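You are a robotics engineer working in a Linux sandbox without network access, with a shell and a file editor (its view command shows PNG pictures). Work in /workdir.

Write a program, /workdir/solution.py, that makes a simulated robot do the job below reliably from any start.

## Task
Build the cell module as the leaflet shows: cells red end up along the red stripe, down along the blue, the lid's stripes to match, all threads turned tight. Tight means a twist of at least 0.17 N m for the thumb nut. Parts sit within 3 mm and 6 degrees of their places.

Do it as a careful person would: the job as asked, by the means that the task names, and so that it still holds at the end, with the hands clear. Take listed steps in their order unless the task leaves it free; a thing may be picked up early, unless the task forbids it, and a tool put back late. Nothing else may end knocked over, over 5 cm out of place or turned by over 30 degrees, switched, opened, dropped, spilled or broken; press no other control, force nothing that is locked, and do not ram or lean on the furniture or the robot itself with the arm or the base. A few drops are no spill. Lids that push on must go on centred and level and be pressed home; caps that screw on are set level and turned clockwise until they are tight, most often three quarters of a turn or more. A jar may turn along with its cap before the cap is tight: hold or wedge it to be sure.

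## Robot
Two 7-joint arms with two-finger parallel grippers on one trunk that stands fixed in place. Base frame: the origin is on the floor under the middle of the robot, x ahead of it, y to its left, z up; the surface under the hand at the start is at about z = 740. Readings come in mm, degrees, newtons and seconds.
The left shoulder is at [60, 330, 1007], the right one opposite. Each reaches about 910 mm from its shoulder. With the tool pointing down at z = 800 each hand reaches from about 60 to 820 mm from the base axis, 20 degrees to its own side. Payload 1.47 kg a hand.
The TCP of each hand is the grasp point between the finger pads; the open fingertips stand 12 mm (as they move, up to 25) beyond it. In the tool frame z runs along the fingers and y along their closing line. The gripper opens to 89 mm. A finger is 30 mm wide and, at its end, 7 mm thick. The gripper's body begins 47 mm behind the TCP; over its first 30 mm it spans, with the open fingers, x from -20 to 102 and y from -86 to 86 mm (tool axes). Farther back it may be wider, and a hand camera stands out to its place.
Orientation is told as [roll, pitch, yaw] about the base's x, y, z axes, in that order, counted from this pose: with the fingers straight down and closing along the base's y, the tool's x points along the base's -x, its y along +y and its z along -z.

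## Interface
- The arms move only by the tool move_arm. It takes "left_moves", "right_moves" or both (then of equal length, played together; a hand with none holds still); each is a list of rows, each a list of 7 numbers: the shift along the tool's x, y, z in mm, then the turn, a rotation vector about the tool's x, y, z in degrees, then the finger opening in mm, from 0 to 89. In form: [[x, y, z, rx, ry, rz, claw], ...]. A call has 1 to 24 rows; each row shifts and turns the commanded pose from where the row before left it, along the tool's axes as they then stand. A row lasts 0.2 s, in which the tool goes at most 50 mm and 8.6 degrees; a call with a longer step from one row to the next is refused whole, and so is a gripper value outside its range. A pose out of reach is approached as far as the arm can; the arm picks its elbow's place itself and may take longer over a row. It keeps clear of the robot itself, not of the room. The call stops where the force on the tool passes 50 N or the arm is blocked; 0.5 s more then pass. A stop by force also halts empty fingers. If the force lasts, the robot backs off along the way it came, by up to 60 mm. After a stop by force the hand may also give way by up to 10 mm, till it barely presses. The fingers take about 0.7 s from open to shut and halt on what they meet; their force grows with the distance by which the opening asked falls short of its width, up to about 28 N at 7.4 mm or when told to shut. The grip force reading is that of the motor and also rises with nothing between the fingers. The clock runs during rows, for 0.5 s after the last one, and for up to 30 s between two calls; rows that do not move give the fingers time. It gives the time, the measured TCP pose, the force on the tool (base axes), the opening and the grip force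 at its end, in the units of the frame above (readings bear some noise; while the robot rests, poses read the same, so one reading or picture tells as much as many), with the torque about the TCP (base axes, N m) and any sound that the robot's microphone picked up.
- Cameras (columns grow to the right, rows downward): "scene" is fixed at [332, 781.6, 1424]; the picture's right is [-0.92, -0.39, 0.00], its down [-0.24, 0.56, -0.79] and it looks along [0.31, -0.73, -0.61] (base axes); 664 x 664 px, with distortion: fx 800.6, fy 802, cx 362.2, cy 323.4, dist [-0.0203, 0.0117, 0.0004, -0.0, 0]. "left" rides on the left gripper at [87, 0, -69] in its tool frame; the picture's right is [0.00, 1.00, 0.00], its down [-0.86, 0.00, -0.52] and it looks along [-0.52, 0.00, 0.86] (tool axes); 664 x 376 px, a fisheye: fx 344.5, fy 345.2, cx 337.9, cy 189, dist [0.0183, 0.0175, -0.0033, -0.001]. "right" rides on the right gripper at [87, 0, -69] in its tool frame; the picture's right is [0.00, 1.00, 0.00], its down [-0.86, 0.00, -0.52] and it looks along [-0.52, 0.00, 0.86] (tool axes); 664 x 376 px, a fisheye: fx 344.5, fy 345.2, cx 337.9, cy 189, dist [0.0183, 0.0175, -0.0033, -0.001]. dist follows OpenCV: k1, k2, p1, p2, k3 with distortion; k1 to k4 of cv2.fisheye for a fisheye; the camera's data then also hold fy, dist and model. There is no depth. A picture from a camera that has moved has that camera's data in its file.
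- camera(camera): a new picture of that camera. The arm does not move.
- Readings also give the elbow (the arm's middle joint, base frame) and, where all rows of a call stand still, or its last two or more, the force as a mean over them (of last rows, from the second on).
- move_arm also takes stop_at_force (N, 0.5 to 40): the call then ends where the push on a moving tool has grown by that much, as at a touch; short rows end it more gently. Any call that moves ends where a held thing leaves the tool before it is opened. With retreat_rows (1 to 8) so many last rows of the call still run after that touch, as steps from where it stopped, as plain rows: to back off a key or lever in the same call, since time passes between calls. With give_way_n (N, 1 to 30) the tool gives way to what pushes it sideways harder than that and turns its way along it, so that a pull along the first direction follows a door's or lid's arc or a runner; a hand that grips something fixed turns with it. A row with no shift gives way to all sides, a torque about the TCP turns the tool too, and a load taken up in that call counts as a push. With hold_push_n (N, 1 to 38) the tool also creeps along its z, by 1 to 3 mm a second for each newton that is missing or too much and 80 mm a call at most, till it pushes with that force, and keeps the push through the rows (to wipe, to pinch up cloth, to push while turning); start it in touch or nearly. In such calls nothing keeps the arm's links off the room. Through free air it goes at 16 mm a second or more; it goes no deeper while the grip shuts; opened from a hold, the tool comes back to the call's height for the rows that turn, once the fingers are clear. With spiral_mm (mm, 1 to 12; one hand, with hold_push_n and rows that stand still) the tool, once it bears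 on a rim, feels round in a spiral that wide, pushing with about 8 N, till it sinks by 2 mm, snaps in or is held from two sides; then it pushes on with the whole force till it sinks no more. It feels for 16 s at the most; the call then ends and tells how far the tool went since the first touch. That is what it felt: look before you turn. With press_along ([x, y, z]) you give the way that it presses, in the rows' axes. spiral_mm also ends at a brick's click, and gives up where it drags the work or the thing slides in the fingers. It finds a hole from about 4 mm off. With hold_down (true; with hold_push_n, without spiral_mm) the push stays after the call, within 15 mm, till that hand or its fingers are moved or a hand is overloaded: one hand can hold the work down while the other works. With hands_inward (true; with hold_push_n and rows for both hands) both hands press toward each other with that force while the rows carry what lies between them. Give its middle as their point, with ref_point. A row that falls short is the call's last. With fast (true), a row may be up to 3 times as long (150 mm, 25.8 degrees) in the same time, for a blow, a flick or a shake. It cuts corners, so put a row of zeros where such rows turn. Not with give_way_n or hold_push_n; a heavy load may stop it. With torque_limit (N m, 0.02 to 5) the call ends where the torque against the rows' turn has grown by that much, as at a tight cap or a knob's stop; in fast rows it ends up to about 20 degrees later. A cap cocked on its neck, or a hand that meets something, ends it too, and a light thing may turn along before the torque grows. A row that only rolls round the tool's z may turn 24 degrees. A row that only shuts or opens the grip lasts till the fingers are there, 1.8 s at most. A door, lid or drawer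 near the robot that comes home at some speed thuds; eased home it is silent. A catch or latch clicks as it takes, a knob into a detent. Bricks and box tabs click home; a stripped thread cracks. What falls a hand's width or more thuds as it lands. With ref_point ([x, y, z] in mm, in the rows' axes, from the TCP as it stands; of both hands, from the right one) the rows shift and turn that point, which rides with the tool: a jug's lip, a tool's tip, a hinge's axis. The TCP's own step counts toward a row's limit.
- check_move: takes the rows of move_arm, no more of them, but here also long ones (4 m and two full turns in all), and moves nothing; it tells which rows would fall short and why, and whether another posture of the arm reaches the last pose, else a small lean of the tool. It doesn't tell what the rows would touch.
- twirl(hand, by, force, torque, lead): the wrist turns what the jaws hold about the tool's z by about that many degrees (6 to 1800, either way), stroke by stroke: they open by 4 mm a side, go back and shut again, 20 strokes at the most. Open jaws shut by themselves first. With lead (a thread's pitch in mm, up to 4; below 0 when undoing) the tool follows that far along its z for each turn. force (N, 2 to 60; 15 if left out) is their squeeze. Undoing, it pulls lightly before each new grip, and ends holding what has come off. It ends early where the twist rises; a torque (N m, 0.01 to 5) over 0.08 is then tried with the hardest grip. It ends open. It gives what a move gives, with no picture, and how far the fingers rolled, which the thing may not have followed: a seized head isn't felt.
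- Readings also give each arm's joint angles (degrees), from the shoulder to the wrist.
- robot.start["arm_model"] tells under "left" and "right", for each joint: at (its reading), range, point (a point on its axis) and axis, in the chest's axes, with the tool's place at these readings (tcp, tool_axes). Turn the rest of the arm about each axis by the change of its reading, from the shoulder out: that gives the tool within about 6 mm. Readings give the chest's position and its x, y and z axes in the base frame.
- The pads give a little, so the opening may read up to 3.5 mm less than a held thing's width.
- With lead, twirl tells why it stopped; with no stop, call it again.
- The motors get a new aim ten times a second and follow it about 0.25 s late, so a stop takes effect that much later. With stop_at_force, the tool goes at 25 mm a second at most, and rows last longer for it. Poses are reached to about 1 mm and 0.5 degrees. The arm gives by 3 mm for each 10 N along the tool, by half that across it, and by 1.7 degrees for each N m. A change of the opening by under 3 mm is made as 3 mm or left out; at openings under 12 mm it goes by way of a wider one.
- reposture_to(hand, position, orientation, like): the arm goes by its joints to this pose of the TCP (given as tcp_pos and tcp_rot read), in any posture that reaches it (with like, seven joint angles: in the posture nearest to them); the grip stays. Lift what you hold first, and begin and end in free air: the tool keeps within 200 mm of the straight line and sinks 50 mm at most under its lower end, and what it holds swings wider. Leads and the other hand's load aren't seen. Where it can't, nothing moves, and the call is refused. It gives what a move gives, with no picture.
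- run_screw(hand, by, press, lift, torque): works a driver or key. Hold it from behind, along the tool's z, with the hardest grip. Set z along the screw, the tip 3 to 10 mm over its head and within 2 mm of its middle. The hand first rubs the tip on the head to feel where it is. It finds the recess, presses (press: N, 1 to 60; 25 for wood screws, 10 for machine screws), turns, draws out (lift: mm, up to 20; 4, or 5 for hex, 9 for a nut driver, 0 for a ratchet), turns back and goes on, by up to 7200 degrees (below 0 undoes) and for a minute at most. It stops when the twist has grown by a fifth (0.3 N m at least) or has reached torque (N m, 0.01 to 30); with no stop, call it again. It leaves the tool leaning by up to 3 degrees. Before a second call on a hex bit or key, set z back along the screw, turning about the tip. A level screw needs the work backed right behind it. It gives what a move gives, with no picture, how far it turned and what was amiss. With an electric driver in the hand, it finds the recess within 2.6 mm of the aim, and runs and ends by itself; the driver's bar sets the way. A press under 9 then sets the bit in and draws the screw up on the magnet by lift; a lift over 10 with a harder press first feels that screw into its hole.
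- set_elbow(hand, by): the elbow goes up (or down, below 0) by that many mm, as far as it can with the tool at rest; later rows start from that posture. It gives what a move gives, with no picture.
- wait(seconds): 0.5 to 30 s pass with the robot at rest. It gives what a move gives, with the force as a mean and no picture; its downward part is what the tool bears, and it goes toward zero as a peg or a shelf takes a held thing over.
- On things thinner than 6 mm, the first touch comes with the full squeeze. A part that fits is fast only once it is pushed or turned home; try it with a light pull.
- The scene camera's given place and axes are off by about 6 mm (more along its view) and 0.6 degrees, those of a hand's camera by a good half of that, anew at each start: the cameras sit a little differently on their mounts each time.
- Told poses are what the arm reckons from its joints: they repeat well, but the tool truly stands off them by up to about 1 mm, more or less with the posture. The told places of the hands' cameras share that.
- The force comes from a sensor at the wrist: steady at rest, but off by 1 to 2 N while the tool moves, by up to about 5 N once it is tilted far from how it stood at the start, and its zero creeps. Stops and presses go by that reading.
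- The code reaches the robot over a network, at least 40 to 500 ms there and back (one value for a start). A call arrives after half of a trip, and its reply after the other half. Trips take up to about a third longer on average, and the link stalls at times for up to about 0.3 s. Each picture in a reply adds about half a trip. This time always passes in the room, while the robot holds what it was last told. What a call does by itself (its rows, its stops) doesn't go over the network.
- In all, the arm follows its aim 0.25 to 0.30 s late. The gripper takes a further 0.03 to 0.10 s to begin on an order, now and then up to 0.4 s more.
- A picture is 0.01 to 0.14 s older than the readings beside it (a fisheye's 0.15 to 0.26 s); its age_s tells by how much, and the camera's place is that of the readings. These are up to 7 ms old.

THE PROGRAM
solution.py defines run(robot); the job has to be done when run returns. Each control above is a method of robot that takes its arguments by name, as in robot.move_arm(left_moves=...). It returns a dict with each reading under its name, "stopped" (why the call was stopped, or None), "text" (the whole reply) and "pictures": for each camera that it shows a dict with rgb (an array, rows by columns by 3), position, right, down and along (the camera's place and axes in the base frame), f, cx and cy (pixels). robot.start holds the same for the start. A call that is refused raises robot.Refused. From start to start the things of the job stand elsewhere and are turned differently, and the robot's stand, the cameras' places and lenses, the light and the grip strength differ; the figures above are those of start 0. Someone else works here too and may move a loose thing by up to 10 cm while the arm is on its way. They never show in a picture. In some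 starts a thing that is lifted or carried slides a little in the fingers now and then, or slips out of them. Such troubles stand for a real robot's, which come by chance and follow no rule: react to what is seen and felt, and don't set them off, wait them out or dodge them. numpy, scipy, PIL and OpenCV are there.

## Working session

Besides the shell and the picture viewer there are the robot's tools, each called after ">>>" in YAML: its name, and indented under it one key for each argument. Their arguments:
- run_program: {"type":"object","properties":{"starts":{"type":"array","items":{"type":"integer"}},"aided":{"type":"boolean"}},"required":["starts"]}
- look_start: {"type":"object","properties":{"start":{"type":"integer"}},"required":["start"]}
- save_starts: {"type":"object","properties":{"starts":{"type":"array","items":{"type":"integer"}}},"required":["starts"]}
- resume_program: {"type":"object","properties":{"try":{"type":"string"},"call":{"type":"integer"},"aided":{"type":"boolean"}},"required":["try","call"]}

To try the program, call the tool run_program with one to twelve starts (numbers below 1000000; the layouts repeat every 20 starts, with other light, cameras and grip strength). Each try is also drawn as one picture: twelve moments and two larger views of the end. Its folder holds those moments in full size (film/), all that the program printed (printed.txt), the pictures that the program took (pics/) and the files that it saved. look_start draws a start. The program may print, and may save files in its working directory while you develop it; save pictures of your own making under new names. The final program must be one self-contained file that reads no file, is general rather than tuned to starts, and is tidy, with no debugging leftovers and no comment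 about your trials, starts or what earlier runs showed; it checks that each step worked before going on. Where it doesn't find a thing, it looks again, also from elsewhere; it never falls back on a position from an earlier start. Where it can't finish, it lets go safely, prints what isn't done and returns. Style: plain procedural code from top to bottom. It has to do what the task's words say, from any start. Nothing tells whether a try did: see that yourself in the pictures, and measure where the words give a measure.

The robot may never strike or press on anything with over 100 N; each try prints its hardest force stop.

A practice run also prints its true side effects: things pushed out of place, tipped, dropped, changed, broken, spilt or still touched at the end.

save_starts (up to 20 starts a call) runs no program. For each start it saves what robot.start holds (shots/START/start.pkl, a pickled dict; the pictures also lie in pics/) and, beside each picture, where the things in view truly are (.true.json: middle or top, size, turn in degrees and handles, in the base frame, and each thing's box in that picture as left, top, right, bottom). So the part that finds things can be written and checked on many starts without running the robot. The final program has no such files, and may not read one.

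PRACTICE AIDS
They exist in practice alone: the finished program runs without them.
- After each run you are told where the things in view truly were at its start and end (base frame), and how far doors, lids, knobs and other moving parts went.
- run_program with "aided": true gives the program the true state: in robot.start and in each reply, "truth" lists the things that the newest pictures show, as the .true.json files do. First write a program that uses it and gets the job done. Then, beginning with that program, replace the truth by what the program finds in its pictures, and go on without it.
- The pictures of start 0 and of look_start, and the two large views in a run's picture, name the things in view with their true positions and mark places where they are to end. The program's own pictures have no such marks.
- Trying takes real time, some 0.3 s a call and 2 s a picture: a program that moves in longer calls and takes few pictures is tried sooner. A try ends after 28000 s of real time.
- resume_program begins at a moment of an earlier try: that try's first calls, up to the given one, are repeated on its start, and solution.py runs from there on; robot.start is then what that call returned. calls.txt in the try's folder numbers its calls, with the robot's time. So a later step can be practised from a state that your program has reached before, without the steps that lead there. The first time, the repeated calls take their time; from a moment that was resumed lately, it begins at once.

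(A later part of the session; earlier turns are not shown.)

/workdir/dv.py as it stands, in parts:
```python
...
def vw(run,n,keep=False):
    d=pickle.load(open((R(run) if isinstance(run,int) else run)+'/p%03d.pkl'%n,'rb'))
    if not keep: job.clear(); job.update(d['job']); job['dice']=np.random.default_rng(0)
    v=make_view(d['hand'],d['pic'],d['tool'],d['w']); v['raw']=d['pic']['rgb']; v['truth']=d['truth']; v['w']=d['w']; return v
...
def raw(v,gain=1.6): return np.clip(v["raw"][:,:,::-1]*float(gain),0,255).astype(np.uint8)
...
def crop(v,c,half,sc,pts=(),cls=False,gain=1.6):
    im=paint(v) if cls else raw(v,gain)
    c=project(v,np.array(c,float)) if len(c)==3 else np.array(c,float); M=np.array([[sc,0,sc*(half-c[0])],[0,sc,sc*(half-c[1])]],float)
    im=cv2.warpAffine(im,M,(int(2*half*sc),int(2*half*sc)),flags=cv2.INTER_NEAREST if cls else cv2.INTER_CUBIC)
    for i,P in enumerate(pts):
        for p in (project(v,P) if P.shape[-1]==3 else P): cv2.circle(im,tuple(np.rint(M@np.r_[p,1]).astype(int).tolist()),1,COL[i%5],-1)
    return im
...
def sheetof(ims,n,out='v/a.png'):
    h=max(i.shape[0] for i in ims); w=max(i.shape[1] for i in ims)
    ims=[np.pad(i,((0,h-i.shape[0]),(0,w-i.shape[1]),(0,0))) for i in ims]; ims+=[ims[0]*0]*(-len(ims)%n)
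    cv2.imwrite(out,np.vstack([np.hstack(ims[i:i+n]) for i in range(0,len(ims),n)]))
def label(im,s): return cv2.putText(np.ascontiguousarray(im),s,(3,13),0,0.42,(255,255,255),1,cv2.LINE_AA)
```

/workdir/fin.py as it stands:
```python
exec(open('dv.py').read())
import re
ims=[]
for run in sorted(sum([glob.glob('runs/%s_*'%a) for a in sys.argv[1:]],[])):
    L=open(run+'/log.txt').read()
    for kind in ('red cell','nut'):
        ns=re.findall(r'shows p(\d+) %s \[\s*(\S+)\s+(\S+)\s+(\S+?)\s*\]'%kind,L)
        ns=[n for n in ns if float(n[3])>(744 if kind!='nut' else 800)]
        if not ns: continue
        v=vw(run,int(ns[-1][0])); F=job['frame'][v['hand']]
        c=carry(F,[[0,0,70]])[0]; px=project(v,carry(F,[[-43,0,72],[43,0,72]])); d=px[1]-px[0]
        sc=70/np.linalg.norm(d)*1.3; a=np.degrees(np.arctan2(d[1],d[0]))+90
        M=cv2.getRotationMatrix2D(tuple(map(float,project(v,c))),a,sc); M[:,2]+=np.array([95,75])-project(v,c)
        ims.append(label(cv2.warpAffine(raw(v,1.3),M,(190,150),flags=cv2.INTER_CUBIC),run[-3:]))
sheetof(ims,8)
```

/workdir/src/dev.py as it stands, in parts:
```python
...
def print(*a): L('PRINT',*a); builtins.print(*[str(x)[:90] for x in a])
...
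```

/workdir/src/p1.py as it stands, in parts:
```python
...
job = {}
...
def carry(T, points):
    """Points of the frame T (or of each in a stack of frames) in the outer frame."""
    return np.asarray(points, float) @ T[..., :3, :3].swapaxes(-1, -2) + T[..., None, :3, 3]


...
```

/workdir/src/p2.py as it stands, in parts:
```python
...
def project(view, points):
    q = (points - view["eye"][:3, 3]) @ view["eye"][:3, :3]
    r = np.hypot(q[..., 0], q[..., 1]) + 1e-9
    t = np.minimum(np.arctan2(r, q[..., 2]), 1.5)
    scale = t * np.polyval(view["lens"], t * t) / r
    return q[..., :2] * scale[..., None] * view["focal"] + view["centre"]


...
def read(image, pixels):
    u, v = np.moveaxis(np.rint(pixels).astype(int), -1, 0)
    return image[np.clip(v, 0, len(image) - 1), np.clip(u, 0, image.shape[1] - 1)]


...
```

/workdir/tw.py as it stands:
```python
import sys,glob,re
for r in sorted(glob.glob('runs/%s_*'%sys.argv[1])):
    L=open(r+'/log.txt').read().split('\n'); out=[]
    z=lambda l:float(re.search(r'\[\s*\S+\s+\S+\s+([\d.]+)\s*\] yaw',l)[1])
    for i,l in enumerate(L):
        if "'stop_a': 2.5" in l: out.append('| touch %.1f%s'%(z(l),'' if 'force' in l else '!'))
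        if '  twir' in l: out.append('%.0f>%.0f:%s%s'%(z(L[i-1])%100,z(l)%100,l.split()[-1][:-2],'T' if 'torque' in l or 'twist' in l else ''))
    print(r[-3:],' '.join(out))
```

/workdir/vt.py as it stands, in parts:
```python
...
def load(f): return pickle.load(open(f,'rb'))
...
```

```bash
cd /workdir && f(){ echo "== $1"; grep -B$3 -A$4 "$2" runs/$1/log.txt | cut -c1-165; }; f 030_start228 "does not stand" 6 0; f 028_start236 "does not stand" 5 0;  f 028_start238 "does not stand" 5 0; f 028_start229 "does not stand" 5 0; f 030_start230 "lid has slid" 4 24; f 030_start267 "has slid" 4 0
```

```text
== 030_start228
  615 #261   look p58 {'nut': '1'}
  615 #261   shows p58 nut [ 576.5 -312.8  740. ] 1.00
  615 #261   measure p58 nut [ 576.9 -313.1  740.    -0.    -0.     0. ] [45] 
  616 #262     move r 4  [ 577.2 -313.2  812.7] yaw 105 tilt 0.1 w 40.0 F [ 0.  -0.5  0.3] j3 -9  
  619 #263     move r 4 {'stop_a': 4} [ 577.  -313.1  767.7] yaw 105 tilt 0.1 w 40.0 F [-0.2 -0.2  0.4] j3 -8  
  619 #264   measure p59 nut [ 576.9 -312.9  739.4   -0.    -0.     0. ] [45, 5] 
  619 #264 PRINT setback: the nut does not stand between the fingers as it should
== 028_start236
  489 #278   shows p63 nut [408.5  31.5 740. ] 1.00
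  489 #278   measure p63 nut [407.8  31.8 740.    0.    0.    0. ] [43] 
  491 #279     move r 4  [407.8  31.9 812.3] yaw -60 tilt 0.2 w 40.6 F [ 0.6 -0.1 -0.2] j3 58  
  494 #280     move r 4 {'stop_a': 4} [407.8  31.3 767.9] yaw -60 tilt 0.2 w 40.6 F [ 0.5 -0.2  0. ] j3 53  
  494 #281   measure p64 nut [407.8  31.8 740.1   0.    0.    0. ] [43, 3] 
  494 #281 PRINT setback: the nut does not stand between the fingers as it should
== 028_start238
  466 #233   shows p53 nut [ 300.5 -301.5  740. ] 1.00
  466 #233   measure p53 nut [ 300.1 -302.4  740.     0.    -0.    -0. ] [43] 
  469 #234     move r 4  [ 300.1 -302.8  812.6] yaw 75 tilt 0.2 w 40.3 F [-0.9  0.6  0.6] j3 14  
  472 #235     move r 4 {'stop_a': 4} [ 300.  -301.6  767.6] yaw 75 tilt 0.2 w 40.3 F [-0.8  0.3  0.5] j3 15  
  472 #236   measure p54 nut [ 300.1 -302.7  740.8   -0.    -0.     0. ] [43, 3] 
  472 #236 PRINT setback: the nut does not stand between the fingers as it should
== 028_start229
  422 #214   shows p49 lid [ 655.8 -330.6  740. ] 1.00
  422 #214   measure p49 lid [ 656.2 -331.4  740.6    0.     0.   160. ] [167] 
  424 #215     move r 4  [ 655.6 -332.3  824.4] yaw -110 tilt 5.2 w 34.0 F [ 0.7 -0.1  0. ] j3 66  
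  428 #216     move r 4 {'stop_a': 4} [ 655.9 -332.1  774.2] yaw -110 tilt 4.9 w 34.0 F [ 0.2 -0.6  0.1] j3 61  
  428 #217   measure p50 lid [ 656.4 -331.   742.1    0.     0.   160. ] [169, 1] 
  428 #217 PRINT setback: the lid does not stand between the fingers as it should
== 030_start230
  452 #219     move r 24  [550.7  31.  902.6] yaw 90 tilt 5.0 w 16.0 F [-0.2  0.5 -1.2] j3 -12  
  453 #220     move r 2  [550.2  30.9 902.3] yaw 90 tilt 4.9 w 16.0 F [ 0.   0.1 -1.1] j3 -12  
  453 #221   measure p51 lid [550.8  28.4 863.8   0.1  -0.1  -0.2] [85] 
  453 #221   SLID
  453 #221 PRINT setback: the lid has slid in the fingers
  453 #221 RECOVER
  456 #222     move r 1 {'stop_a': 15} [550.7  30.  928.4] yaw 90 tilt 4.9 w 16.0 F [ 0.   0.  -0.8] j3 -12  
  457 #223     move r 3  [549.6  31.3 927.8] yaw 90 tilt 4.9 w 16.0 F [ 0.   0.  -0.8] j3 -12  
  457 #223 PUT [380.  200.  740.3] part tilt 0
  462 #224     move r 22  [379.7 198.6 880.2] yaw -120 tilt 4.9 w 16.0 F [-0.1  0.  -0.8] j3 19  
  464 #225     move r 3  [379.6 198.9 843.2] yaw -120 tilt 5.2 w 16.0 F [ 0.  -0.1 -0.9] j3 16  
  467 #226     move r 3 {'stop_a': 4} [379.6 199.  801.7] yaw -120 tilt 5.0 w 16.0 F [-0.1 -0.1 -0.9] j3 15  
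  469 #227     move r 1 {'stop_a': 1.5} [379.3 199.4 788.4] yaw -120 tilt 5.0 w 0.0 F [-0.2 -0.5  3.2] j3 15 the force on the tool changed by a 
  469 #227 PRINT setback: the lid could not be set down
  469 #227 RECOVER
  470 #228     move r 3  [379.  199.4 789.1] yaw -120 tilt 5.1 w 7.6 F [-0.3  0.8  3.3] j3 15  
  473 #229     move r 1 {'stop_a': 15} [379.1 199.  817.9] yaw -120 tilt 5.0 w 8.0 F [ 0.1  0.  -0.1] j3 16  
  474 #230     move r 4  [378.9 199.4 887.4] yaw -120 tilt 5.0 w 8.0 F [ 0.1  0.  -0.1] j3 17  
  474 #230 SEARCH lid 1 [379.  199.4 789.1]
  480 #231     move r 22  [ 357.1 -450.1 1040.4] yaw 90 tilt 0.3 w 88.9 F [ 0.   0.  -0.2] j3 -14  
  485 #232     move l 24  [377.8 169.1 970.5] yaw 88 tilt 0.3 w 88.9 F [-0.3  0.2  0. ] j3 -3  
  486 #233     move l 1  [378.  169.4 970.8] yaw 88 tilt 0.2 w 88.9 F [-0.3  0.3  0. ] j3 -3  
  486 #234   strays p52 [] {'lid': '1', 'nut': '2'}
  486 #234 INSPECT lid [382.9 199.1 740. ]
  490 #235     move l 12  [332.3 177.2 882.7] yaw 23 tilt 9.9 w 88.9 F [-0.3  0.  -0.1] j3 -7  
  494 #237     move l 12  [391.6 221.  891. ] yaw 68 tilt 19.7 w 88.9 F [-0.3  0.2 -0.3] j3 -29  
  498 #239     move l 12  [404.4 147.8 882.8] yaw 113 tilt 10.1 w 88.9 F [-0.1  0.4 -0.2] j3 -8  
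  503 #241     move l 16  [434.4 221.4 882.9] yaw -157 tilt 9.9 w 88.9 F [-0.1  0.  -0.3] j3 -14  
  507 #243     move l 12  [373.6 177.  890.8] yaw -112 tilt 19.8 w 88.9 F [-0.1  0.1  0. ] j3 4  
== 030_start267
  414 #231     move r 5  [389.7 -67.9 875.3] yaw 75 tilt 0.2 w 24.1 F [ 0.  -0.1 -0.3] j3 -5  
  416 #232     move r 7  [548.8  19.8 897.3] yaw 75 tilt 0.4 w 24.1 F [ 0.  -0.2 -0.3] j3 -9  
  416 #233   measure p55 nut [548.   19.7 868.4   0.2  -0.1   0.3] [20] 
  416 #233   SLID
  416 #233 PRINT setback: the nut has slid in the fingers
```

```bash
cd /workdir && cat > t1.py <<'E'
exec(open('dv.py').read())
ims=[]
for r,n in (('030_start228',59),('028_start236',64),('028_start238',54),('028_start229',50),('030_start230',51),('030_start267',55)): 
    v=vw('runs/'+r,n); ims.append(label(cv2.resize(raw(v,1.3),None,fx=.6,fy=.6),r[-3:]+' p%d'%n))
sheetof(ims,3)
E
python3 t1.py
```

```text
(no output)
```

View /workdir/v/a.png

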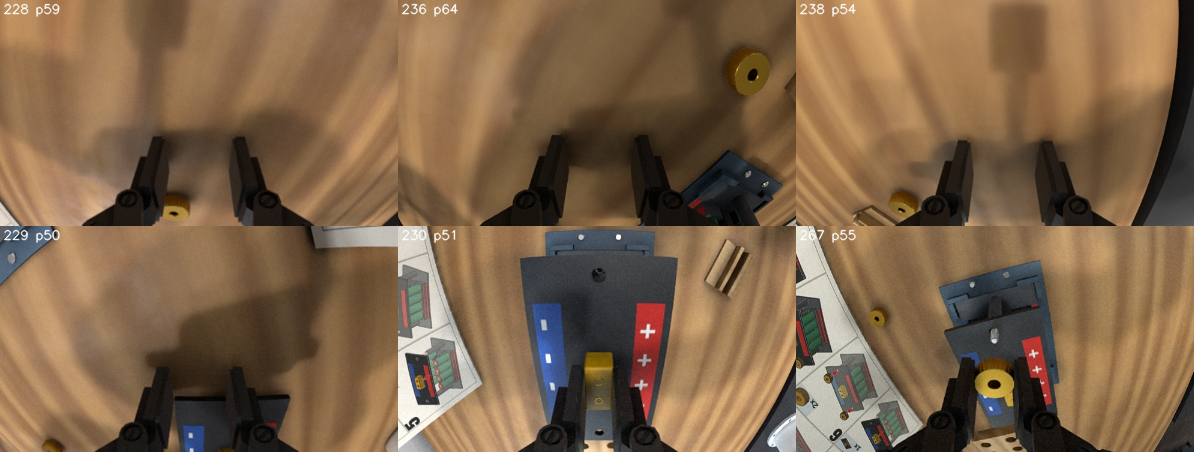

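```bash
cd /workdir && ls runs/030_start266 | grep -v pkl; sed -n '1,3p' runs/030_start266/calls.txt | cut -c1-250; grep -h -i -o "crack[a-z]*\|thud[a-z]*\|click[a-z]*" runs/030_*/calls.txt | sort | uniq -c; grep -h twirl runs/030_start266/calls.txt | cut -c1-260; python3 tw.py 030; du -sh runs; df -h /workdir | tail -1
```

```text
calls.txt
film
film.png
log.txt
pics
printed.txt
solution.py
1 4.8 s reposture_to
2 9.8 s reposture_to
3 11.9 s move_arm
258 512.5 s twirl
261 564.7 s twirl
264 612.4 s twirl
292 708.3 s twirl
294 758.7 s twirl
296 811.6 s twirl
228 | touch 841.5 47>45:800 47>45:800 47>46:611T | touch 841.3 46>45:800 47>45:800 47>45:579T
230 | touch 841.5 47>46:800 48>46:800 47>46:582T | touch 841.7 48>45:800 48>46:800 47>46:578T
231 | touch 841.9 47>45:800 48>46:800 48>46:581T | touch 841.9 47>45:800 47>45:800 47>46:565T
260 | touch 841.3 47>44:800 47>45:800 47>46:568T | touch 841.7 47>45:800 47>46:800 48>47:573T
261 | touch 841.4 47>45:800 48>46:800 47>45:558T | touch 841.5 47>45:800 47>45:800 47>45:583T
262 | touch 842.4 48>46:800 47>44:800 48>48:567T | touch 841.7 48>46:800 47>45:800 47>46:593T
263 | touch 841.8 47>45:800 47>45:800 47>47:548T | touch 841.9 48>46:800 48>45:800 48>46:548T
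264 | touch 840.9 46>44:800 46>45:800 46>43:570T | touch 842.0 47>45:800 47>44:800 48>47:579T
265 | touch 841.1 47>44:800 46>45:800 46>45:587T | touch 841.2 47>45:800 47>45:800 47>46:548T
266 | touch 841.4 47>45:800 47>44:800 47>47:556T | touch 841.5 47>45:800 47>45:800 47>46:572T
267 | touch 841.2 47>45:800 47>45:800 47>46:570T | touch 841.4 47>45:800 47>46:800 47>46:540T
268 | touch 841.7 47>45:800 48>46:800 48>47:617T | touch 840.8 46>44:800 47>45:800 46>46:578T
9.0G	runs
/dev/vda        252G   11G   71G  14% /
```

>>> run_program:
  starts: [269,270,271,272,273,274,275,276,277,278,279,280]

```text
start 269: the program ran to its end; ended at 1426 s after 594 calls; force stops 0; side effects: none; picture: runs/031_start269/film.png
truly, at the start (base frame, mm): battery cell middle [466.0, 220.0, 772.0], turned -71.0 degrees; battery cell middle [533.0, 115.0, 778.0], turned -94.0 degrees; battery cell middle [531.0, 75.0, 778.0], turned -94.0 degrees; battery cell middle [528.0, 35.0, 778.0], turned -94.0 degrees; battery cell middle [588.0, 152.0, 778.0], turned -94.0 degrees; battery cell middle [594.0, 217.0, 772.0], turned 81.0 degrees; battery cell middle [583.0, 72.0, 778.0], turned -94.0 degrees; battery cell middle [673.0, -165.0, 772.0], turned -75.0 degrees; protection board middle [414.0, -229.0, 766.0], turned -106.0 degrees; contact lid middle [655.0, -331.0, 752.0], turned 70.0 degrees; thumb nut middle [657.0, -205.0, 746.0], turned -3.0 degrees; thumb nut middle [455.0, -378.0, 746.0], turned -162.0 degrees; cell block middle [558.0, 94.0, 751.0], turned -94.0 degrees; board rest middle [414.0, -229.0, 748.0], turned -106.0 degrees; cell frame middle [550.0, -120.0, 788.0], turned -90.0 degrees
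truly, at the end (base frame, mm): battery cell middle [523.0, -86.0, 779.0], turned -69.0 degrees; battery cell middle [577.0, -132.0, 779.0], turned 11.0 degrees; battery cell middle [577.0, -109.0, 779.0], turned 135.0 degrees; battery cell middle [523.0, -132.0, 779.0], turned -93.0 degrees; battery cell middle [577.0, -86.0, 779.0], turned -92.0 degrees; battery cell middle [523.0, -109.0, 779.0], turned 82.0 degrees; battery cell middle [577.0, -155.0, 779.0], turned -79.0 degrees; battery cell middle [523.0, -155.0, 779.0], turned -75.0 degrees; protection board middle [549.0, -120.0, 768.0], turned -90.0 degrees; contact lid middle [549.0, -120.0, 824.0], turned -90.0 degrees; thumb nut middle [550.0, -181.0, 824.0], turned 6.0 degrees; thumb nut middle [549.0, -59.0, 824.0], turned 170.0 degrees; board rest middle [414.0, -229.0, 748.0], turned -106.0 degrees
setback: stopped in row 5 (right hand): the held thing left the tool; the commanded pose i
setback: the grey cell has slid in the fingers
setback: stopped in row 4 (right hand): the held thing left the tool; the commanded pose i
setback: stopped in row 13 (right hand): the held thing left the tool; the commanded pose 
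setback: stopped in row 5 (left hand): the held thing left the tool; the commanded pose is
the cell module is built
built 12 cpu 40

start 270: the program ran to its end; ended at 802 s after 298 calls; force stops 0; side effects: none; picture: runs/031_start270/film.png
truly, at the start (base frame, mm): battery cell middle [368.0, 237.0, 772.0], turned 84.0 degrees; battery cell middle [529.0, 301.0, 778.0], turned -87.0 degrees; battery cell middle [531.0, 261.0, 778.0], turned -87.0 degrees; battery cell middle [387.0, 191.0, 772.0], turned 6.0 degrees; battery cell middle [579.0, 344.0, 778.0], turned -87.0 degrees; battery cell middle [772.0, 244.0, 772.0], turned 39.0 degrees; battery cell middle [583.0, 264.0, 778.0], turned -87.0 degrees; battery cell middle [641.0, 120.0, 772.0], turned 169.0 degrees; protection board middle [390.0, -30.0, 766.0], turned -114.0 degrees; contact lid middle [653.0, -264.0, 752.0], turned 85.0 degrees; thumb nut middle [452.0, -226.0, 746.0], turned -154.0 degrees; thumb nut middle [388.0, -286.0, 746.0], turned -92.0 degrees; cell block middle [556.0, 283.0, 751.0], turned -87.0 degrees; board rest middle [390.0, -30.0, 748.0], turned -114.0 degrees; cell frame middle [550.0, 30.0, 788.0], turned -90.0 degrees
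truly, at the end (base frame, mm): battery cell middle [523.0, 19.0, 779.0], turned 84.0 degrees; battery cell middle [577.0, -4.0, 779.0], turned -87.0 degrees; battery cell middle [577.0, 19.0, 779.0], turned -87.0 degrees; battery cell middle [523.0, 42.0, 779.0], turned 7.0 degrees; battery cell middle [578.0, 65.0, 779.0], turned -88.0 degrees; battery cell middle [523.0, 65.0, 779.0], turned 130.0 degrees; battery cell middle [577.0, 42.0, 779.0], turned -86.0 degrees; battery cell middle [523.0, -4.0, 779.0], turned 170.0 degrees; protection board middle [550.0, 30.0, 768.0], turned -90.0 degrees; contact lid middle [551.0, 31.0, 824.0], turned -90.0 degrees; thumb nut middle [551.0, 92.0, 824.0], turned -178.0 degrees; thumb nut middle [550.0, -30.0, 824.0], turned -112.0 degrees; cell block middle [554.0, 282.0, 751.0], turned -87.0 degrees; scrap tray middle [490.0, -700.0, 754.0], turned -90.0 degrees
the cell module is built
built 12 cpu 18

start 271: the program ran to its end; ended at 780 s after 291 calls; force stops 0; side effects: none; picture: runs/031_start271/film.png
truly, at the start (base frame, mm): battery cell middle [382.0, 211.0, 772.0], turned 94.0 degrees; battery cell middle [526.0, 268.0, 778.0], turned -81.0 degrees; battery cell middle [532.0, 228.0, 778.0], turned -81.0 degrees; battery cell middle [428.0, 129.0, 772.0], turned 81.0 degrees; battery cell middle [572.0, 315.0, 778.0], turned -81.0 degrees; battery cell middle [662.0, 295.0, 772.0], turned -73.0 degrees; battery cell middle [584.0, 236.0, 778.0], turned -81.0 degrees; battery cell middle [645.0, 62.0, 772.0], turned -153.0 degrees; protection board middle [481.0, -171.0, 766.0], turned -104.0 degrees; contact lid middle [604.0, -209.0, 752.0], turned -92.0 degrees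; thumb nut middle [477.0, -356.0, 746.0], turned -168.0 degrees; thumb nut middle [705.0, -280.0, 746.0], turned 111.0 degrees; board rest middle [481.0, -171.0, 748.0], turned -104.0 degrees; cell block middle [555.0, 252.0, 751.0], turned -81.0 degrees; cell frame middle [550.0, -20.0, 788.0], turned -90.0 degrees
truly, at the end (base frame, mm): battery cell middle [523.0, -31.0, 779.0], turned 93.0 degrees; battery cell middle [577.0, -54.0, 779.0], turned -82.0 degrees; battery cell middle [577.0, -31.0, 779.0], turned -82.0 degrees; battery cell middle [523.0, -8.0, 779.0], turned 81.0 degrees; battery cell middle [577.0, -8.0, 779.0], turned -82.0 degrees; battery cell middle [522.0, -54.0, 779.0], turned -75.0 degrees; battery cell middle [578.0, 15.0, 779.0], turned -81.0 degrees; battery cell middle [523.0, 15.0, 779.0], turned -153.0 degrees; protection board middle [550.0, -20.0, 768.0], turned -90.0 degrees; contact lid middle [551.0, -20.0, 824.0], turned -90.0 degrees; thumb nut middle [550.0, 41.0, 824.0], turned 166.0 degrees; thumb nut middle [550.0, -81.0, 824.0], turned 81.0 degrees; cell block middle [553.0, 252.0, 751.0], turned -81.0 degrees; board rest middle [481.0, -171.0, 748.0], turned -104.0 degrees; scrap tray middle [490.0, -750.0, 754.0], turned -90.0 degrees
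the cell module is built
built 12 cpu 18

start 272: the program ran to its end; ended at 1304 s after 498 calls; force stops 0; side effects: none; picture: runs/031_start272/film.png
truly, at the start (base frame, mm): battery cell middle [484.0, 157.0, 772.0], turned 105.0 degrees; battery cell middle [559.0, 162.0, 778.0], turned -99.0 degrees; battery cell middle [552.0, 122.0, 778.0], turned -99.0 degrees; battery cell middle [460.0, 55.0, 772.0], turned -27.0 degrees; battery cell middle [616.0, 193.0, 778.0], turned -99.0 degrees; battery cell middle [761.0, 125.0, 772.0], turned -93.0 degrees; battery cell middle [604.0, 114.0, 778.0], turned -99.0 degrees; battery cell middle [724.0, -64.0, 772.0], turned 45.0 degrees; protection board middle [527.0, -275.0, 766.0], turned -104.0 degrees; contact lid middle [647.0, -382.0, 752.0], turned -3.0 degrees; thumb nut middle [596.0, -230.0, 746.0], turned -64.0 degrees; thumb nut middle [420.0, -270.0, 746.0], turned 14.0 degrees; board rest middle [527.0, -275.0, 748.0], turned -104.0 degrees; cell frame middle [600.0, -70.0, 788.0], turned -90.0 degrees; cell block middle [581.0, 138.0, 751.0], turned -99.0 degrees
truly, at the end (base frame, mm): battery cell middle [573.0, -81.0, 779.0], turned 102.0 degrees; battery cell middle [627.0, -82.0, 779.0], turned -69.0 degrees; battery cell middle [627.0, -59.0, 779.0], turned -99.0 degrees; battery cell middle [573.0, -104.0, 779.0], turned -27.0 degrees; battery cell middle [627.0, -36.0, 779.0], turned -99.0 degrees; battery cell middle [573.0, -35.0, 779.0], turned -3.0 degrees; battery cell middle [627.0, -105.0, 779.0], turned 4.0 degrees; battery cell middle [573.0, -58.0, 779.0], turned 105.0 degrees; protection board middle [600.0, -70.0, 768.0], turned -90.0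 degrees; contact lid middle [600.0, -69.0, 824.0], turned -90.0 degrees; thumb nut middle [600.0, -131.0, 824.0], turned -104.0 degrees; board rest middle [527.0, -275.0, 748.0], turned -104.0 degrees
setback: stopped in row 5 (right hand): the held thing left the tool; the commanded pose i
setback: stopped in row 21 (left hand): the held thing left the tool; the commanded pose i
setback: the nut does not stand between the fingers as it should
setback: stopped in row 5 (right hand): the held thing left the tool; the commanded pose i
setback: stopped in row 5 (right hand): the held thing left the tool; the commanded pose i
the cell module is built
built 12 cpu 32

start 273: the program ran to its end; ended at 782 s after 292 calls; force stops 0; side effects: none; picture: runs/031_start273/film.png
truly, at the start (base frame, mm): battery cell middle [723.0, 461.0, 772.0], turned -10.0 degrees; battery cell middle [572.0, 265.0, 778.0], turned -83.0 degrees; battery cell middle [577.0, 226.0, 778.0], turned -83.0 degrees; battery cell middle [542.0, 29.0, 772.0], turned 8.0 degrees; battery cell middle [618.0, 312.0, 778.0], turned -83.0 degrees; battery cell middle [748.0, 269.0, 772.0], turned -170.0 degrees; battery cell middle [628.0, 232.0, 778.0], turned -83.0 degrees; battery cell middle [786.0, -9.0, 772.0], turned 35.0 degrees; protection board middle [614.0, -176.0, 766.0], turned -66.0 degrees; contact lid middle [758.0, -203.0, 752.0], turned -86.0 degrees; thumb nut middle [531.0, -226.0, 746.0], turned 36.0 degrees; thumb nut middle [445.0, -87.0, 746.0], turned -98.0 degrees; cell block middle [600.0, 249.0, 751.0], turned -83.0 degrees; board rest middle [614.0, -176.0, 748.0], turned -66.0 degrees; cell frame middle [650.0, 30.0, 788.0], turned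 -90.0 degrees
truly, at the end (base frame, mm): battery cell middle [623.0, 19.0, 779.0], turned -10.0 degrees; battery cell middle [623.0, -4.0, 779.0], turned 7.0 degrees; battery cell middle [622.0, 41.0, 779.0], turned -171.0 degrees; battery cell middle [623.0, 64.0, 779.0], turned 95.0 degrees; contact lid middle [651.0, 30.0, 824.0], turned -90.0 degrees; thumb nut middle [650.0, 91.0, 824.0], turned 9.0 degrees; thumb nut middle [649.0, -31.0, 824.0], turned -123.0 degrees; cell block middle [598.0, 249.0, 751.0], turned -82.0 degrees; scrap tray middle [590.0, -700.0, 754.0], turned -90.0 degrees
the cell module is built
built 12 cpu 18

start 274: the program ran to its end; ended at 1580 s after 562 calls; force stops 0; side effects: none; picture: runs/031_start274/film.png
truly, at the start (base frame, mm): battery cell middle [625.0, 344.0, 772.0], turned 30.0 degrees; battery cell middle [621.0, 225.0, 778.0], turned -89.0 degrees; battery cell middle [622.0, 185.0, 778.0], turned -89.0 degrees; battery cell middle [623.0, 145.0, 778.0], turned -89.0 degrees; battery cell middle [673.0, 266.0, 778.0], turned -89.0 degrees; battery cell middle [673.0, 226.0, 778.0], turned -89.0 degrees; battery cell middle [674.0, 186.0, 778.0], turned -89.0 degrees; battery cell middle [675.0, 73.0, 772.0], turned -138.0 degrees; protection board middle [543.0, -270.0, 766.0], turned -102.0 degrees; contact lid middle [675.0, -263.0, 752.0], turned 101.0 degrees; thumb nut middle [455.0, -245.0, 746.0], turned -109.0 degrees; thumb nut middle [410.0, -128.0, 746.0], turned 80.0 degrees; cell block middle [648.0, 206.0, 751.0], turned -89.0 degrees; board rest middle [543.0, -270.0, 748.0], turned -102.0 degrees; cell frame middle [600.0, -70.0, 788.0], turned -90.0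 degrees
truly, at the end (base frame, mm): battery cell middle [573.0, -104.0, 779.0], turned 31.0 degrees; battery cell middle [628.0, -59.0, 779.0], turned -89.0 degrees; battery cell middle [628.0, -105.0, 779.0], turned -146.0 degrees; battery cell middle [573.0, -59.0, 779.0], turned -81.0 degrees; battery cell middle [628.0, -36.0, 779.0], turned 178.0 degrees; battery cell middle [574.0, -36.0, 779.0], turned -89.0 degrees; battery cell middle [628.0, -82.0, 779.0], turned -91.0 degrees; battery cell middle [573.0, -81.0, 779.0], turned -139.0 degrees; protection board middle [601.0, -70.0, 768.0], turned -90.0 degrees; contact lid middle [601.0, -70.0, 824.0], turned -90.0 degrees; thumb nut middle [600.0, -131.0, 824.0], turned -151.0 degrees; thumb nut middle [601.0, -9.0, 824.0], turned 55.0 degrees; board rest middle [543.0, -270.0, 748.0], turned -102.0 degrees
setback: stopped in row 4 (left hand): the held thing left the tool; the commanded pose is
setback: stopped in row 6 (left hand): the held thing left the tool; the commanded pose is
setback: stopped in row 5 (left hand): the held thing left the tool; the commanded pose is
setback: stopped in row 4 (right hand): the held thing left the tool; the commanded pose i
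the cell module is built
built 12 cpu 35

start 275: the program ran to its end; ended at 990 s after 383 calls; force stops 0; side effects: none; picture: runs/031_start275/film.png
truly, at the start (base frame, mm): battery cell middle [454.0, 296.0, 772.0], turned 59.0 degrees; battery cell middle [539.0, 261.0, 778.0], turned -86.0 degrees; battery cell middle [542.0, 221.0, 778.0], turned -86.0 degrees; battery cell middle [484.0, 106.0, 772.0], turned -148.0 degrees; battery cell middle [588.0, 305.0, 778.0], turned -86.0 degrees; battery cell middle [694.0, 154.0, 772.0], turned 114.0 degrees; battery cell middle [594.0, 225.0, 778.0], turned -86.0 degrees; battery cell middle [436.0, 40.0, 772.0], turned 68.0 degrees; protection board middle [494.0, -186.0, 766.0], turned -100.0 degrees; contact lid middle [627.0, -170.0, 752.0], turned 14.0 degrees; thumb nut middle [341.0, -51.0, 746.0], turned 70.0 degrees; thumb nut middle [534.0, -430.0, 746.0], turned -12.0 degrees; cell frame middle [550.0, -20.0, 788.0], turned -90.0 degrees; board rest middle [494.0, -186.0, 748.0], turned -100.0 degrees; module leaflet middle [837.0, -68.0, 873.0], turned -94.0 degrees
truly, at the end (base frame, mm): battery cell middle [523.0, 14.0, 779.0], turned 59.0 degrees; battery cell middle [577.0, -32.0, 779.0], turned -86.0 degrees; battery cell middle [577.0, -55.0, 779.0], turned -82.0 degrees; battery cell middle [523.0, -32.0, 779.0], turned -148.0 degrees; battery cell middle [577.0, -9.0, 779.0], turned -85.0 degrees; battery cell middle [522.0, -55.0, 779.0], turned 170.0 degrees; battery cell middle [577.0, 14.0, 779.0], turned -86.0 degrees; battery cell middle [523.0, -9.0, 779.0], turned 67.0 degrees; protection board middle [550.0, -21.0, 768.0], turned -90.0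 degrees; contact lid middle [550.0, -20.0, 824.0], turned -90.0 degrees; thumb nut middle [549.0, -81.0, 824.0], turned 43.0 degrees; thumb nut middle [550.0, 41.0, 824.0], turned -37.0 degrees; cell block middle [566.0, 243.0, 751.0], turned -86.0 degrees; board rest middle [493.0, -185.0, 748.0], turned -100.0 degrees; scrap tray middle [490.0, -750.0, 754.0], turned -90.0 degrees
setback: stopped in row 4 (left hand): the held thing left the tool; the commanded pose is
the cell module is built
built 12 cpu 27

start 276: the program ran to its end; ended at 763 s after 293 calls; force stops 0; side effects: none; picture: runs/031_start276/film.png
truly, at the start (base frame, mm): battery cell middle [416.0, 234.0, 772.0], turned 24.0 degrees; battery cell middle [514.0, 235.0, 778.0], turned -90.0 degrees; battery cell middle [514.0, 195.0, 778.0], turned -90.0 degrees; battery cell middle [408.0, 163.0, 772.0], turned 31.0 degrees; battery cell middle [566.0, 275.0, 778.0], turned -90.0 degrees; battery cell middle [664.0, 175.0, 772.0], turned -80.0 degrees; battery cell middle [566.0, 195.0, 778.0], turned -90.0 degrees; battery cell middle [692.0, -62.0, 772.0], turned 158.0 degrees; protection board middle [397.0, -102.0, 766.0], turned -118.0 degrees; contact lid middle [607.0, -285.0, 752.0], turned -109.0 degrees; thumb nut middle [407.0, 31.0, 746.0], turned -69.0 degrees; thumb nut middle [486.0, -314.0, 746.0], turned 29.0 degrees; board rest middle [397.0, -102.0, 748.0], turned -118.0 degrees; cell frame middle [550.0, -20.0, 788.0], turned -90.0 degrees; cell block middle [540.0, 215.0, 751.0], turned -90.0 degrees
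truly, at the end (base frame, mm): battery cell middle [523.0, -31.0, 779.0], turned 24.0 degrees; battery cell middle [577.0, -32.0, 779.0], turned -90.0 degrees; battery cell middle [577.0, -55.0, 779.0], turned -90.0 degrees; battery cell middle [523.0, -8.0, 779.0], turned 30.0 degrees; battery cell middle [577.0, -9.0, 779.0], turned -92.0 degrees; battery cell middle [523.0, -54.0, 779.0], turned -80.0 degrees; battery cell middle [577.0, 15.0, 779.0], turned -92.0 degrees; battery cell middle [523.0, 15.0, 779.0], turned 82.0 degrees; protection board middle [550.0, -20.0, 768.0], turned -90.0 degrees; contact lid middle [550.0, -19.0, 824.0], turned -91.0 degrees; thumb nut middle [550.0, -81.0, 824.0], turned -94.0 degrees; thumb nut middle [550.0, 41.0, 824.0], turned 5.0 degrees; cell block middle [538.0, 215.0, 751.0], turned -90.0 degrees; scrap tray middle [490.0, -750.0, 754.0], turned -90.0 degrees
the cell module is built
built 12 cpu 17

start 277: the program ran to its end; ended at 1126 s after 478 calls; force stops 0; side effects: none; picture: runs/031_start277/film.png
truly, at the start (base frame, mm): battery cell middle [457.0, 328.0, 772.0], turned -18.0 degrees; battery cell middle [706.0, 317.0, 778.0], turned -95.0 degrees; battery cell middle [702.0, 277.0, 778.0], turned -95.0 degrees; battery cell middle [482.0, 37.0, 772.0], turned 152.0 degrees; battery cell middle [761.0, 352.0, 778.0], turned -95.0 degrees; battery cell middle [758.0, 312.0, 778.0], turned -95.0 degrees; battery cell middle [754.0, 272.0, 778.0], turned -95.0 degrees; battery cell middle [816.0, 113.0, 772.0], turned -115.0 degrees; protection board middle [569.0, -188.0, 766.0], turned -98.0 degrees; contact lid middle [712.0, -216.0, 752.0], turned -81.0 degrees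; thumb nut middle [806.0, -214.0, 746.0], turned 40.0 degrees; thumb nut middle [437.0, -186.0, 746.0], turned -155.0 degrees; board rest middle [569.0, -188.0, 748.0], turned -98.0 degrees; cell frame middle [650.0, 30.0, 788.0], turned -90.0 degrees
truly, at the end (base frame, mm): battery cell middle [623.0, 65.0, 779.0], turned -11.0 degrees; contact lid middle [650.0, 31.0, 824.0], turned -90.0 degrees; thumb nut middle [651.0, 91.0, 824.0], turned 49.0 degrees; thumb nut middle [649.0, -31.0, 824.0], turned -177.0 degrees; board rest middle [568.0, -188.0, 748.0], turned -98.0 degrees; scrap tray middle [590.0, -700.0, 754.0], turned -90.0 degrees
setback: stopped in row 8 (left hand): the held thing left the tool; the commanded pose is
setback: stopped in row 4 (left hand): the held thing left the tool; the commanded pose is
setback: the grey cell has slid in the fingers
setback: stopped in row 6 (right hand): the held thing left the tool; the commanded pose i
the cell module is built
built 12 cpu 29

start 278: the program ran to its end; ended at 814 s after 301 calls; force stops 0; side effects: none; picture: runs/031_start278/film.png
truly, at the start (base frame, mm): battery cell middle [464.0, 204.0, 772.0], turned 13.0 degrees; battery cell middle [510.0, 168.0, 778.0], turned -69.0 degrees; battery cell middle [525.0, 131.0, 778.0], turned -69.0 degrees; battery cell middle [374.0, -180.0, 772.0], turned 16.0 degrees; battery cell middle [544.0, 225.0, 778.0], turned -69.0 degrees; battery cell middle [702.0, 185.0, 772.0], turned 29.0 degrees; battery cell middle [573.0, 150.0, 778.0], turned -69.0 degrees; battery cell middle [697.0, 33.0, 772.0], turned 44.0 degrees; protection board middle [461.0, -224.0, 766.0], turned -71.0 degrees; contact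 lid middle [652.0, -283.0, 752.0], turned -85.0 degrees; thumb nut middle [492.0, -464.0, 746.0], turned -62.0 degrees; thumb nut middle [301.0, -302.0, 746.0], turned -24.0 degrees; cell block middle [542.0, 159.0, 751.0], turned -69.0 degrees; board rest middle [461.0, -224.0, 748.0], turned -71.0 degrees; cell frame middle [550.0, -70.0, 788.0], turned -90.0 degrees
truly, at the end (base frame, mm): battery cell middle [523.0, -35.0, 779.0], turned 13.0 degrees; battery cell middle [577.0, -105.0, 779.0], turned -99.0 degrees; battery cell middle [577.0, -82.0, 779.0], turned -68.0 degrees; battery cell middle [523.0, -81.0, 779.0], turned 15.0 degrees; battery cell middle [577.0, -35.0, 779.0], turned -69.0 degrees; battery cell middle [523.0, -58.0, 779.0], turned 29.0 degrees; battery cell middle [577.0, -59.0, 779.0], turned -83.0 degrees; battery cell middle [523.0, -104.0, 779.0], turned 14.0 degrees; protection board middle [550.0, -70.0, 768.0], turned -90.0 degrees; contact lid middle [549.0, -71.0, 824.0], turned -91.0 degrees; thumb nut middle [550.0, -9.0, 824.0], turned -51.0 degrees; board rest middle [459.0, -224.0, 748.0], turned -71.0 degrees; cell block middle [540.0, 160.0, 751.0], turned -68.0 degrees
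the cell module is built
built 12 cpu 16

start 279: the program ran to its end; ended at 826 s after 300 calls; force stops 0; side effects: none; picture: runs/031_start279/film.png
truly, at the start (base frame, mm): battery cell middle [403.0, 391.0, 772.0], turned 87.0 degrees; battery cell middle [514.0, 235.0, 778.0], turned -90.0 degrees; battery cell middle [514.0, 195.0, 778.0], turned -90.0 degrees; battery cell middle [436.0, 30.0, 772.0], turned -116.0 degrees; battery cell middle [566.0, 275.0, 778.0], turned -90.0 degrees; battery cell middle [684.0, 141.0, 772.0], turned -140.0 degrees; battery cell middle [566.0, 195.0, 778.0], turned -90.0 degrees; battery cell middle [662.0, -55.0, 772.0], turned 82.0 degrees; protection board middle [385.0, -114.0, 766.0], turned -65.0 degrees; contact lid middle [623.0, -247.0, 752.0], turned -104.0 degrees; thumb nut middle [705.0, -373.0, 746.0], turned 115.0 degrees; thumb nut middle [671.0, -107.0, 746.0], turned 100.0 degrees; board rest middle [385.0, -114.0, 748.0], turned -65.0 degrees; cell frame middle [550.0, -20.0, 788.0], turned -90.0 degrees; cell block middle [540.0, 215.0, 751.0], turned -90.0 degrees; module leaflet middle [842.0, -79.0, 873.0], turned -91.0 degrees
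truly, at the end (base frame, mm): battery cell middle [523.0, 14.0, 779.0], turned 98.0 degrees; battery cell middle [577.0, -32.0, 779.0], turned -91.0 degrees; battery cell middle [577.0, -9.0, 779.0], turned -90.0 degrees; battery cell middle [523.0, -9.0, 779.0], turned -116.0 degrees; battery cell middle [577.0, -55.0, 779.0], turned -90.0 degrees; battery cell middle [522.0, -32.0, 779.0], turned -140.0 degrees; battery cell middle [577.0, 14.0, 779.0], turned -90.0 degrees; battery cell middle [522.0, -55.0, 779.0], turned 82.0 degrees; protection board middle [550.0, -20.0, 768.0], turned -90.0 degrees; contact lid middle [550.0, -21.0, 824.0], turned -90.0 degrees; thumb nut middle [550.0, 41.0, 824.0], turned 90.0 degrees; thumb nut middle [549.0, -81.0, 824.0], turned 94.0 degrees; cell block middle [539.0, 215.0, 751.0], turned -90.0 degrees; scrap tray middle [490.0, -750.0, 754.0], turned -90.0 degrees; board rest middle [385.0, -114.0, 748.0], turned -64.0 degrees
the cell module is built
built 12 cpu 19

start 280: the program ran to its end; ended at 860 s after 294 calls; force stops 0; side effects: none; picture: runs/031_start280/film.png
truly, at the start (base frame, mm): battery cell middle [707.0, 429.0, 772.0], turned 72.0 degrees; battery cell middle [498.0, 330.0, 778.0], turned -72.0 degrees; battery cell middle [510.0, 292.0, 778.0], turned -72.0 degrees; battery cell middle [504.0, 15.0, 772.0], turned 2.0 degrees; battery cell middle [535.0, 384.0, 778.0], turned -72.0 degrees; battery cell middle [838.0, 261.0, 772.0], turned 108.0 degrees; battery cell middle [560.0, 308.0, 778.0], turned -72.0 degrees; battery cell middle [706.0, -40.0, 772.0], turned -164.0 degrees; protection board middle [551.0, -125.0, 766.0], turned -64.0 degrees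; contact lid middle [704.0, -183.0, 752.0], turned 83.0 degrees; thumb nut middle [404.0, -164.0, 746.0], turned -31.0 degrees; thumb nut middle [553.0, 112.0, 746.0], turned -117.0 degrees; board rest middle [551.0, -125.0, 748.0], turned -64.0 degrees; cell block middle [529.0, 319.0, 751.0], turned -72.0 degrees
truly, at the end (base frame, mm): battery cell middle [622.0, 69.0, 779.0], turned 73.0 degrees; battery cell middle [622.0, 46.0, 779.0], turned 1.0 degrees; battery cell middle [676.0, 46.0, 779.0], turned -73.0 degrees; battery cell middle [622.0, 115.0, 779.0], turned -163.0 degrees; battery cell middle [622.0, 92.0, 779.0], turned -134.0 degrees; contact lid middle [650.0, 80.0, 824.0], turned -90.0 degrees; thumb nut middle [649.0, 20.0, 824.0], turned -55.0 degrees; thumb nut middle [649.0, 142.0, 824.0], turned -142.0 degrees; cell block middle [528.0, 319.0, 751.0], turned -72.0 degrees; scrap tray middle [590.0, -650.0, 754.0], turned -90.0 degrees
the cell module is built
built 12 cpu 18
```

```bash
cd /workdir && python3 fin.py 030 031 && python3 tw.py 031 | cut -c1-120
```

```text
269 | touch 841.3 47>45:800 47>44:800 46>46:579T | touch 841.5 48>44:800 46>45:800 47>46:570T
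270 | touch 842.0 48>46:800 48>46:800 47>46:561T | touch 841.9 48>46:800 48>45:800 47>47:578T
271 | touch 842.2 48>45:800 48>46:800 48>47:560T | touch 842.4 49>47:800 48>46:800 48>48:561T
272 | touch 841.4 47>45:800 47>44:800 47>45:591T | touch 841.6 47>44:800 47>45:800 47>46:613T
273 | touch 842.2 48>45:800 48>46:800 48>46:564T | touch 841.3 47>44:800 47>46:800 47>46:595T
274 | touch 841.5 47>46:800 47>45:800 47>46:562T | touch 841.7 47>45:800 47>47:800 48>46:588T
275 | touch 841.1 46>44:800 46>44:800 46>45:550T | touch 841.1 46>45:800 46>44:800 47>45:559T
276 | touch 841.6 48>45:800 47>46:800 47>45:583T | touch 841.6 47>45:800 47>46:800 47>45:559T
277 | touch 841.4 46>44:800 47>46:800 47>45:580T | touch 841.8 48>45:800 47>45:800 47>45:568T
278 | touch 841.7 47>45:800 48>46:800 47>46:569T | touch 842.1 48>46:800 48>46:800 48>47:593T
279 | touch 842.1 47>46:800 47>45:800 48>46:567T | touch 842.1 48>44:800 48>45:800 47>45:559T
280 | touch 841.5 47>46:800 47>44:800 47>47:567T | touch 841.6 47>45:800 47>45:800 47>46:596T
```

View /workdir/v/a.png

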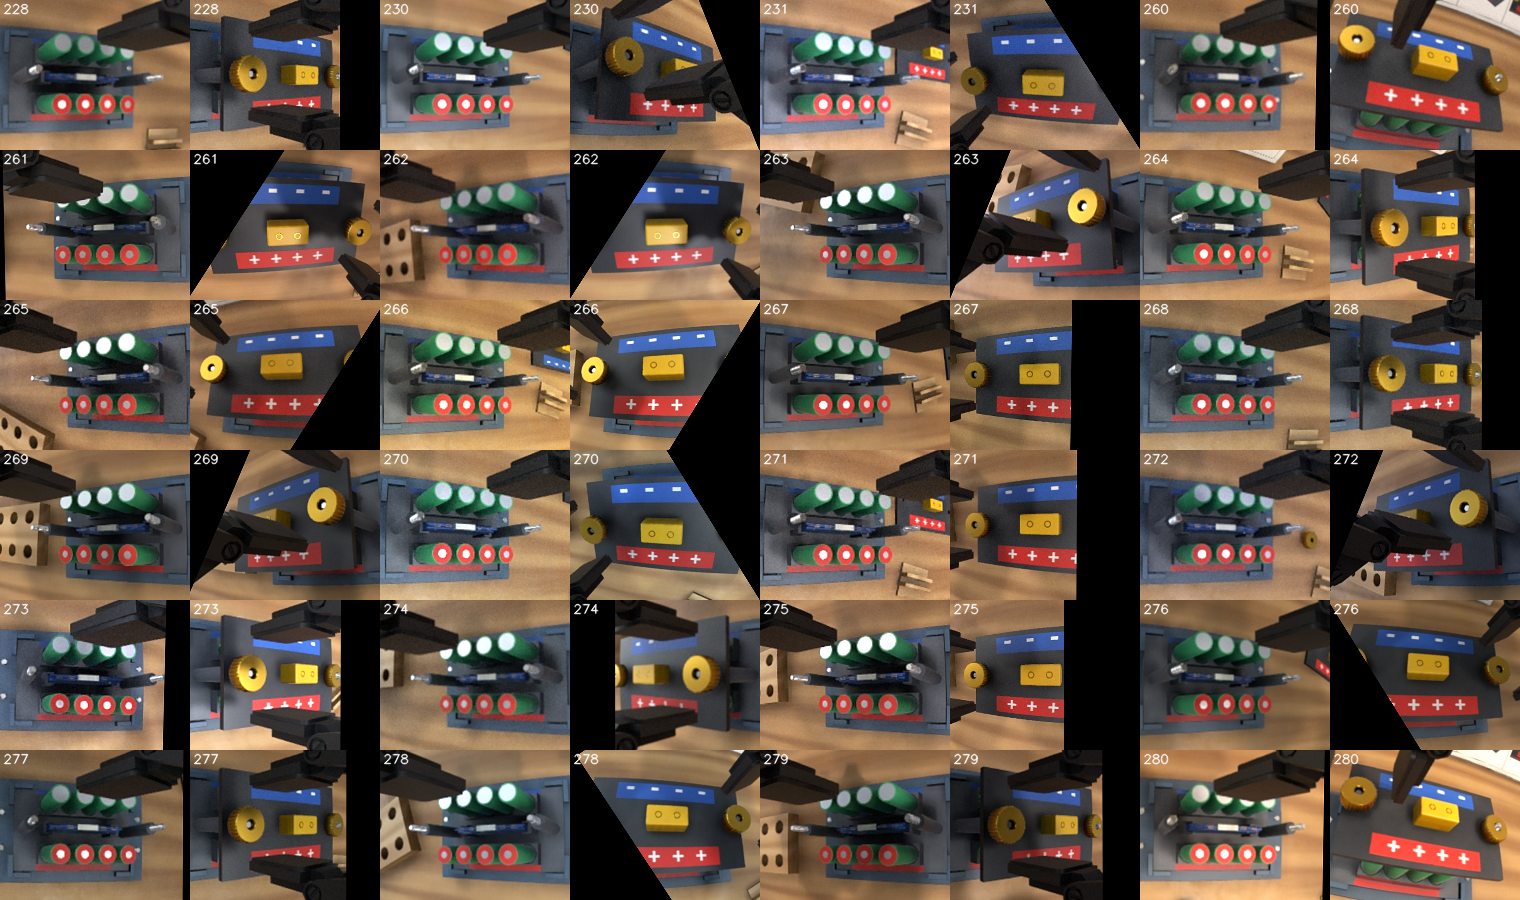

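```bash
cd /workdir && cat > t1.py <<'E'
exec(open('dv.py').read())
ims=[]
for n in range(17,23):
    v=vw('runs/028_start228',n); ims.append(label(crop(v,[381,-38,760],60,2.5,gain=1.6),'p%d'%n))
top=np.hstack(ims[:5])
# leaflet, rectified from the scene picture
import json
P=pickle.load(open(sorted(glob.glob('shots/*/start.pkl'))[0],'rb')) if glob.glob('shots/*/start.pkl') else None
im=cv2.imread('start0/pics/000_scene.png'); print(im.shape)
best=None
for n in range(1,13):
    v=vw('runs/031_start270',n); 
v=vw('runs/031_start270',14); Lf=[T for k,T in job['fixtures'] if k=='leaflet'][0]
out=[]
for run,ns in (('runs/031_start270',range(1,13)),):
    for n in ns:
        v=vw(run,n); xs=np.linspace(215,-215,750); ss=np.linspace(305,0,520)
        X,S=np.meshgrid(xs,ss); pts=np.stack([S/2,X,S*np.sqrt(.75)],-1)
        px=project(v,carry(Lf,pts.reshape(-1,3))).reshape(520,750,2).astype(np.float32)
        ok=((px[...,0]>0)&(px[...,0]<664)&(px[...,1]>0)&(px[...,1]<376)).mean()
        out.append((ok,cv2.remap(raw(v,1.2),px[...,0],px[...,1],cv2.INTER_CUBIC)))
out.sort(key=lambda t:-t[0]); print([round(o[0],2) for o in out])
cv2.imwrite('v/a.png',np.vstack([top,np.hstack([out[0][1],out[1][1]])]))
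E
python3 t1.py; ls v | head -30
```

```text
(664, 664, 3)
[np.float64(0.66), np.float64(0.6), np.float64(0.34), np.float64(0.34), np.float64(0.25), np.float64(0.24), np.float64(0.22), np.float64(0.14), np.float64(0.12), np.float64(0.03), np.float64(0.0), np.float64(0.0)]
a.png
b.png
cs.png
frame.png
leaf.png
scenes0.png
scenes1.png
scenes2.png
scenes3.png
scenes4.png
sv.png
```

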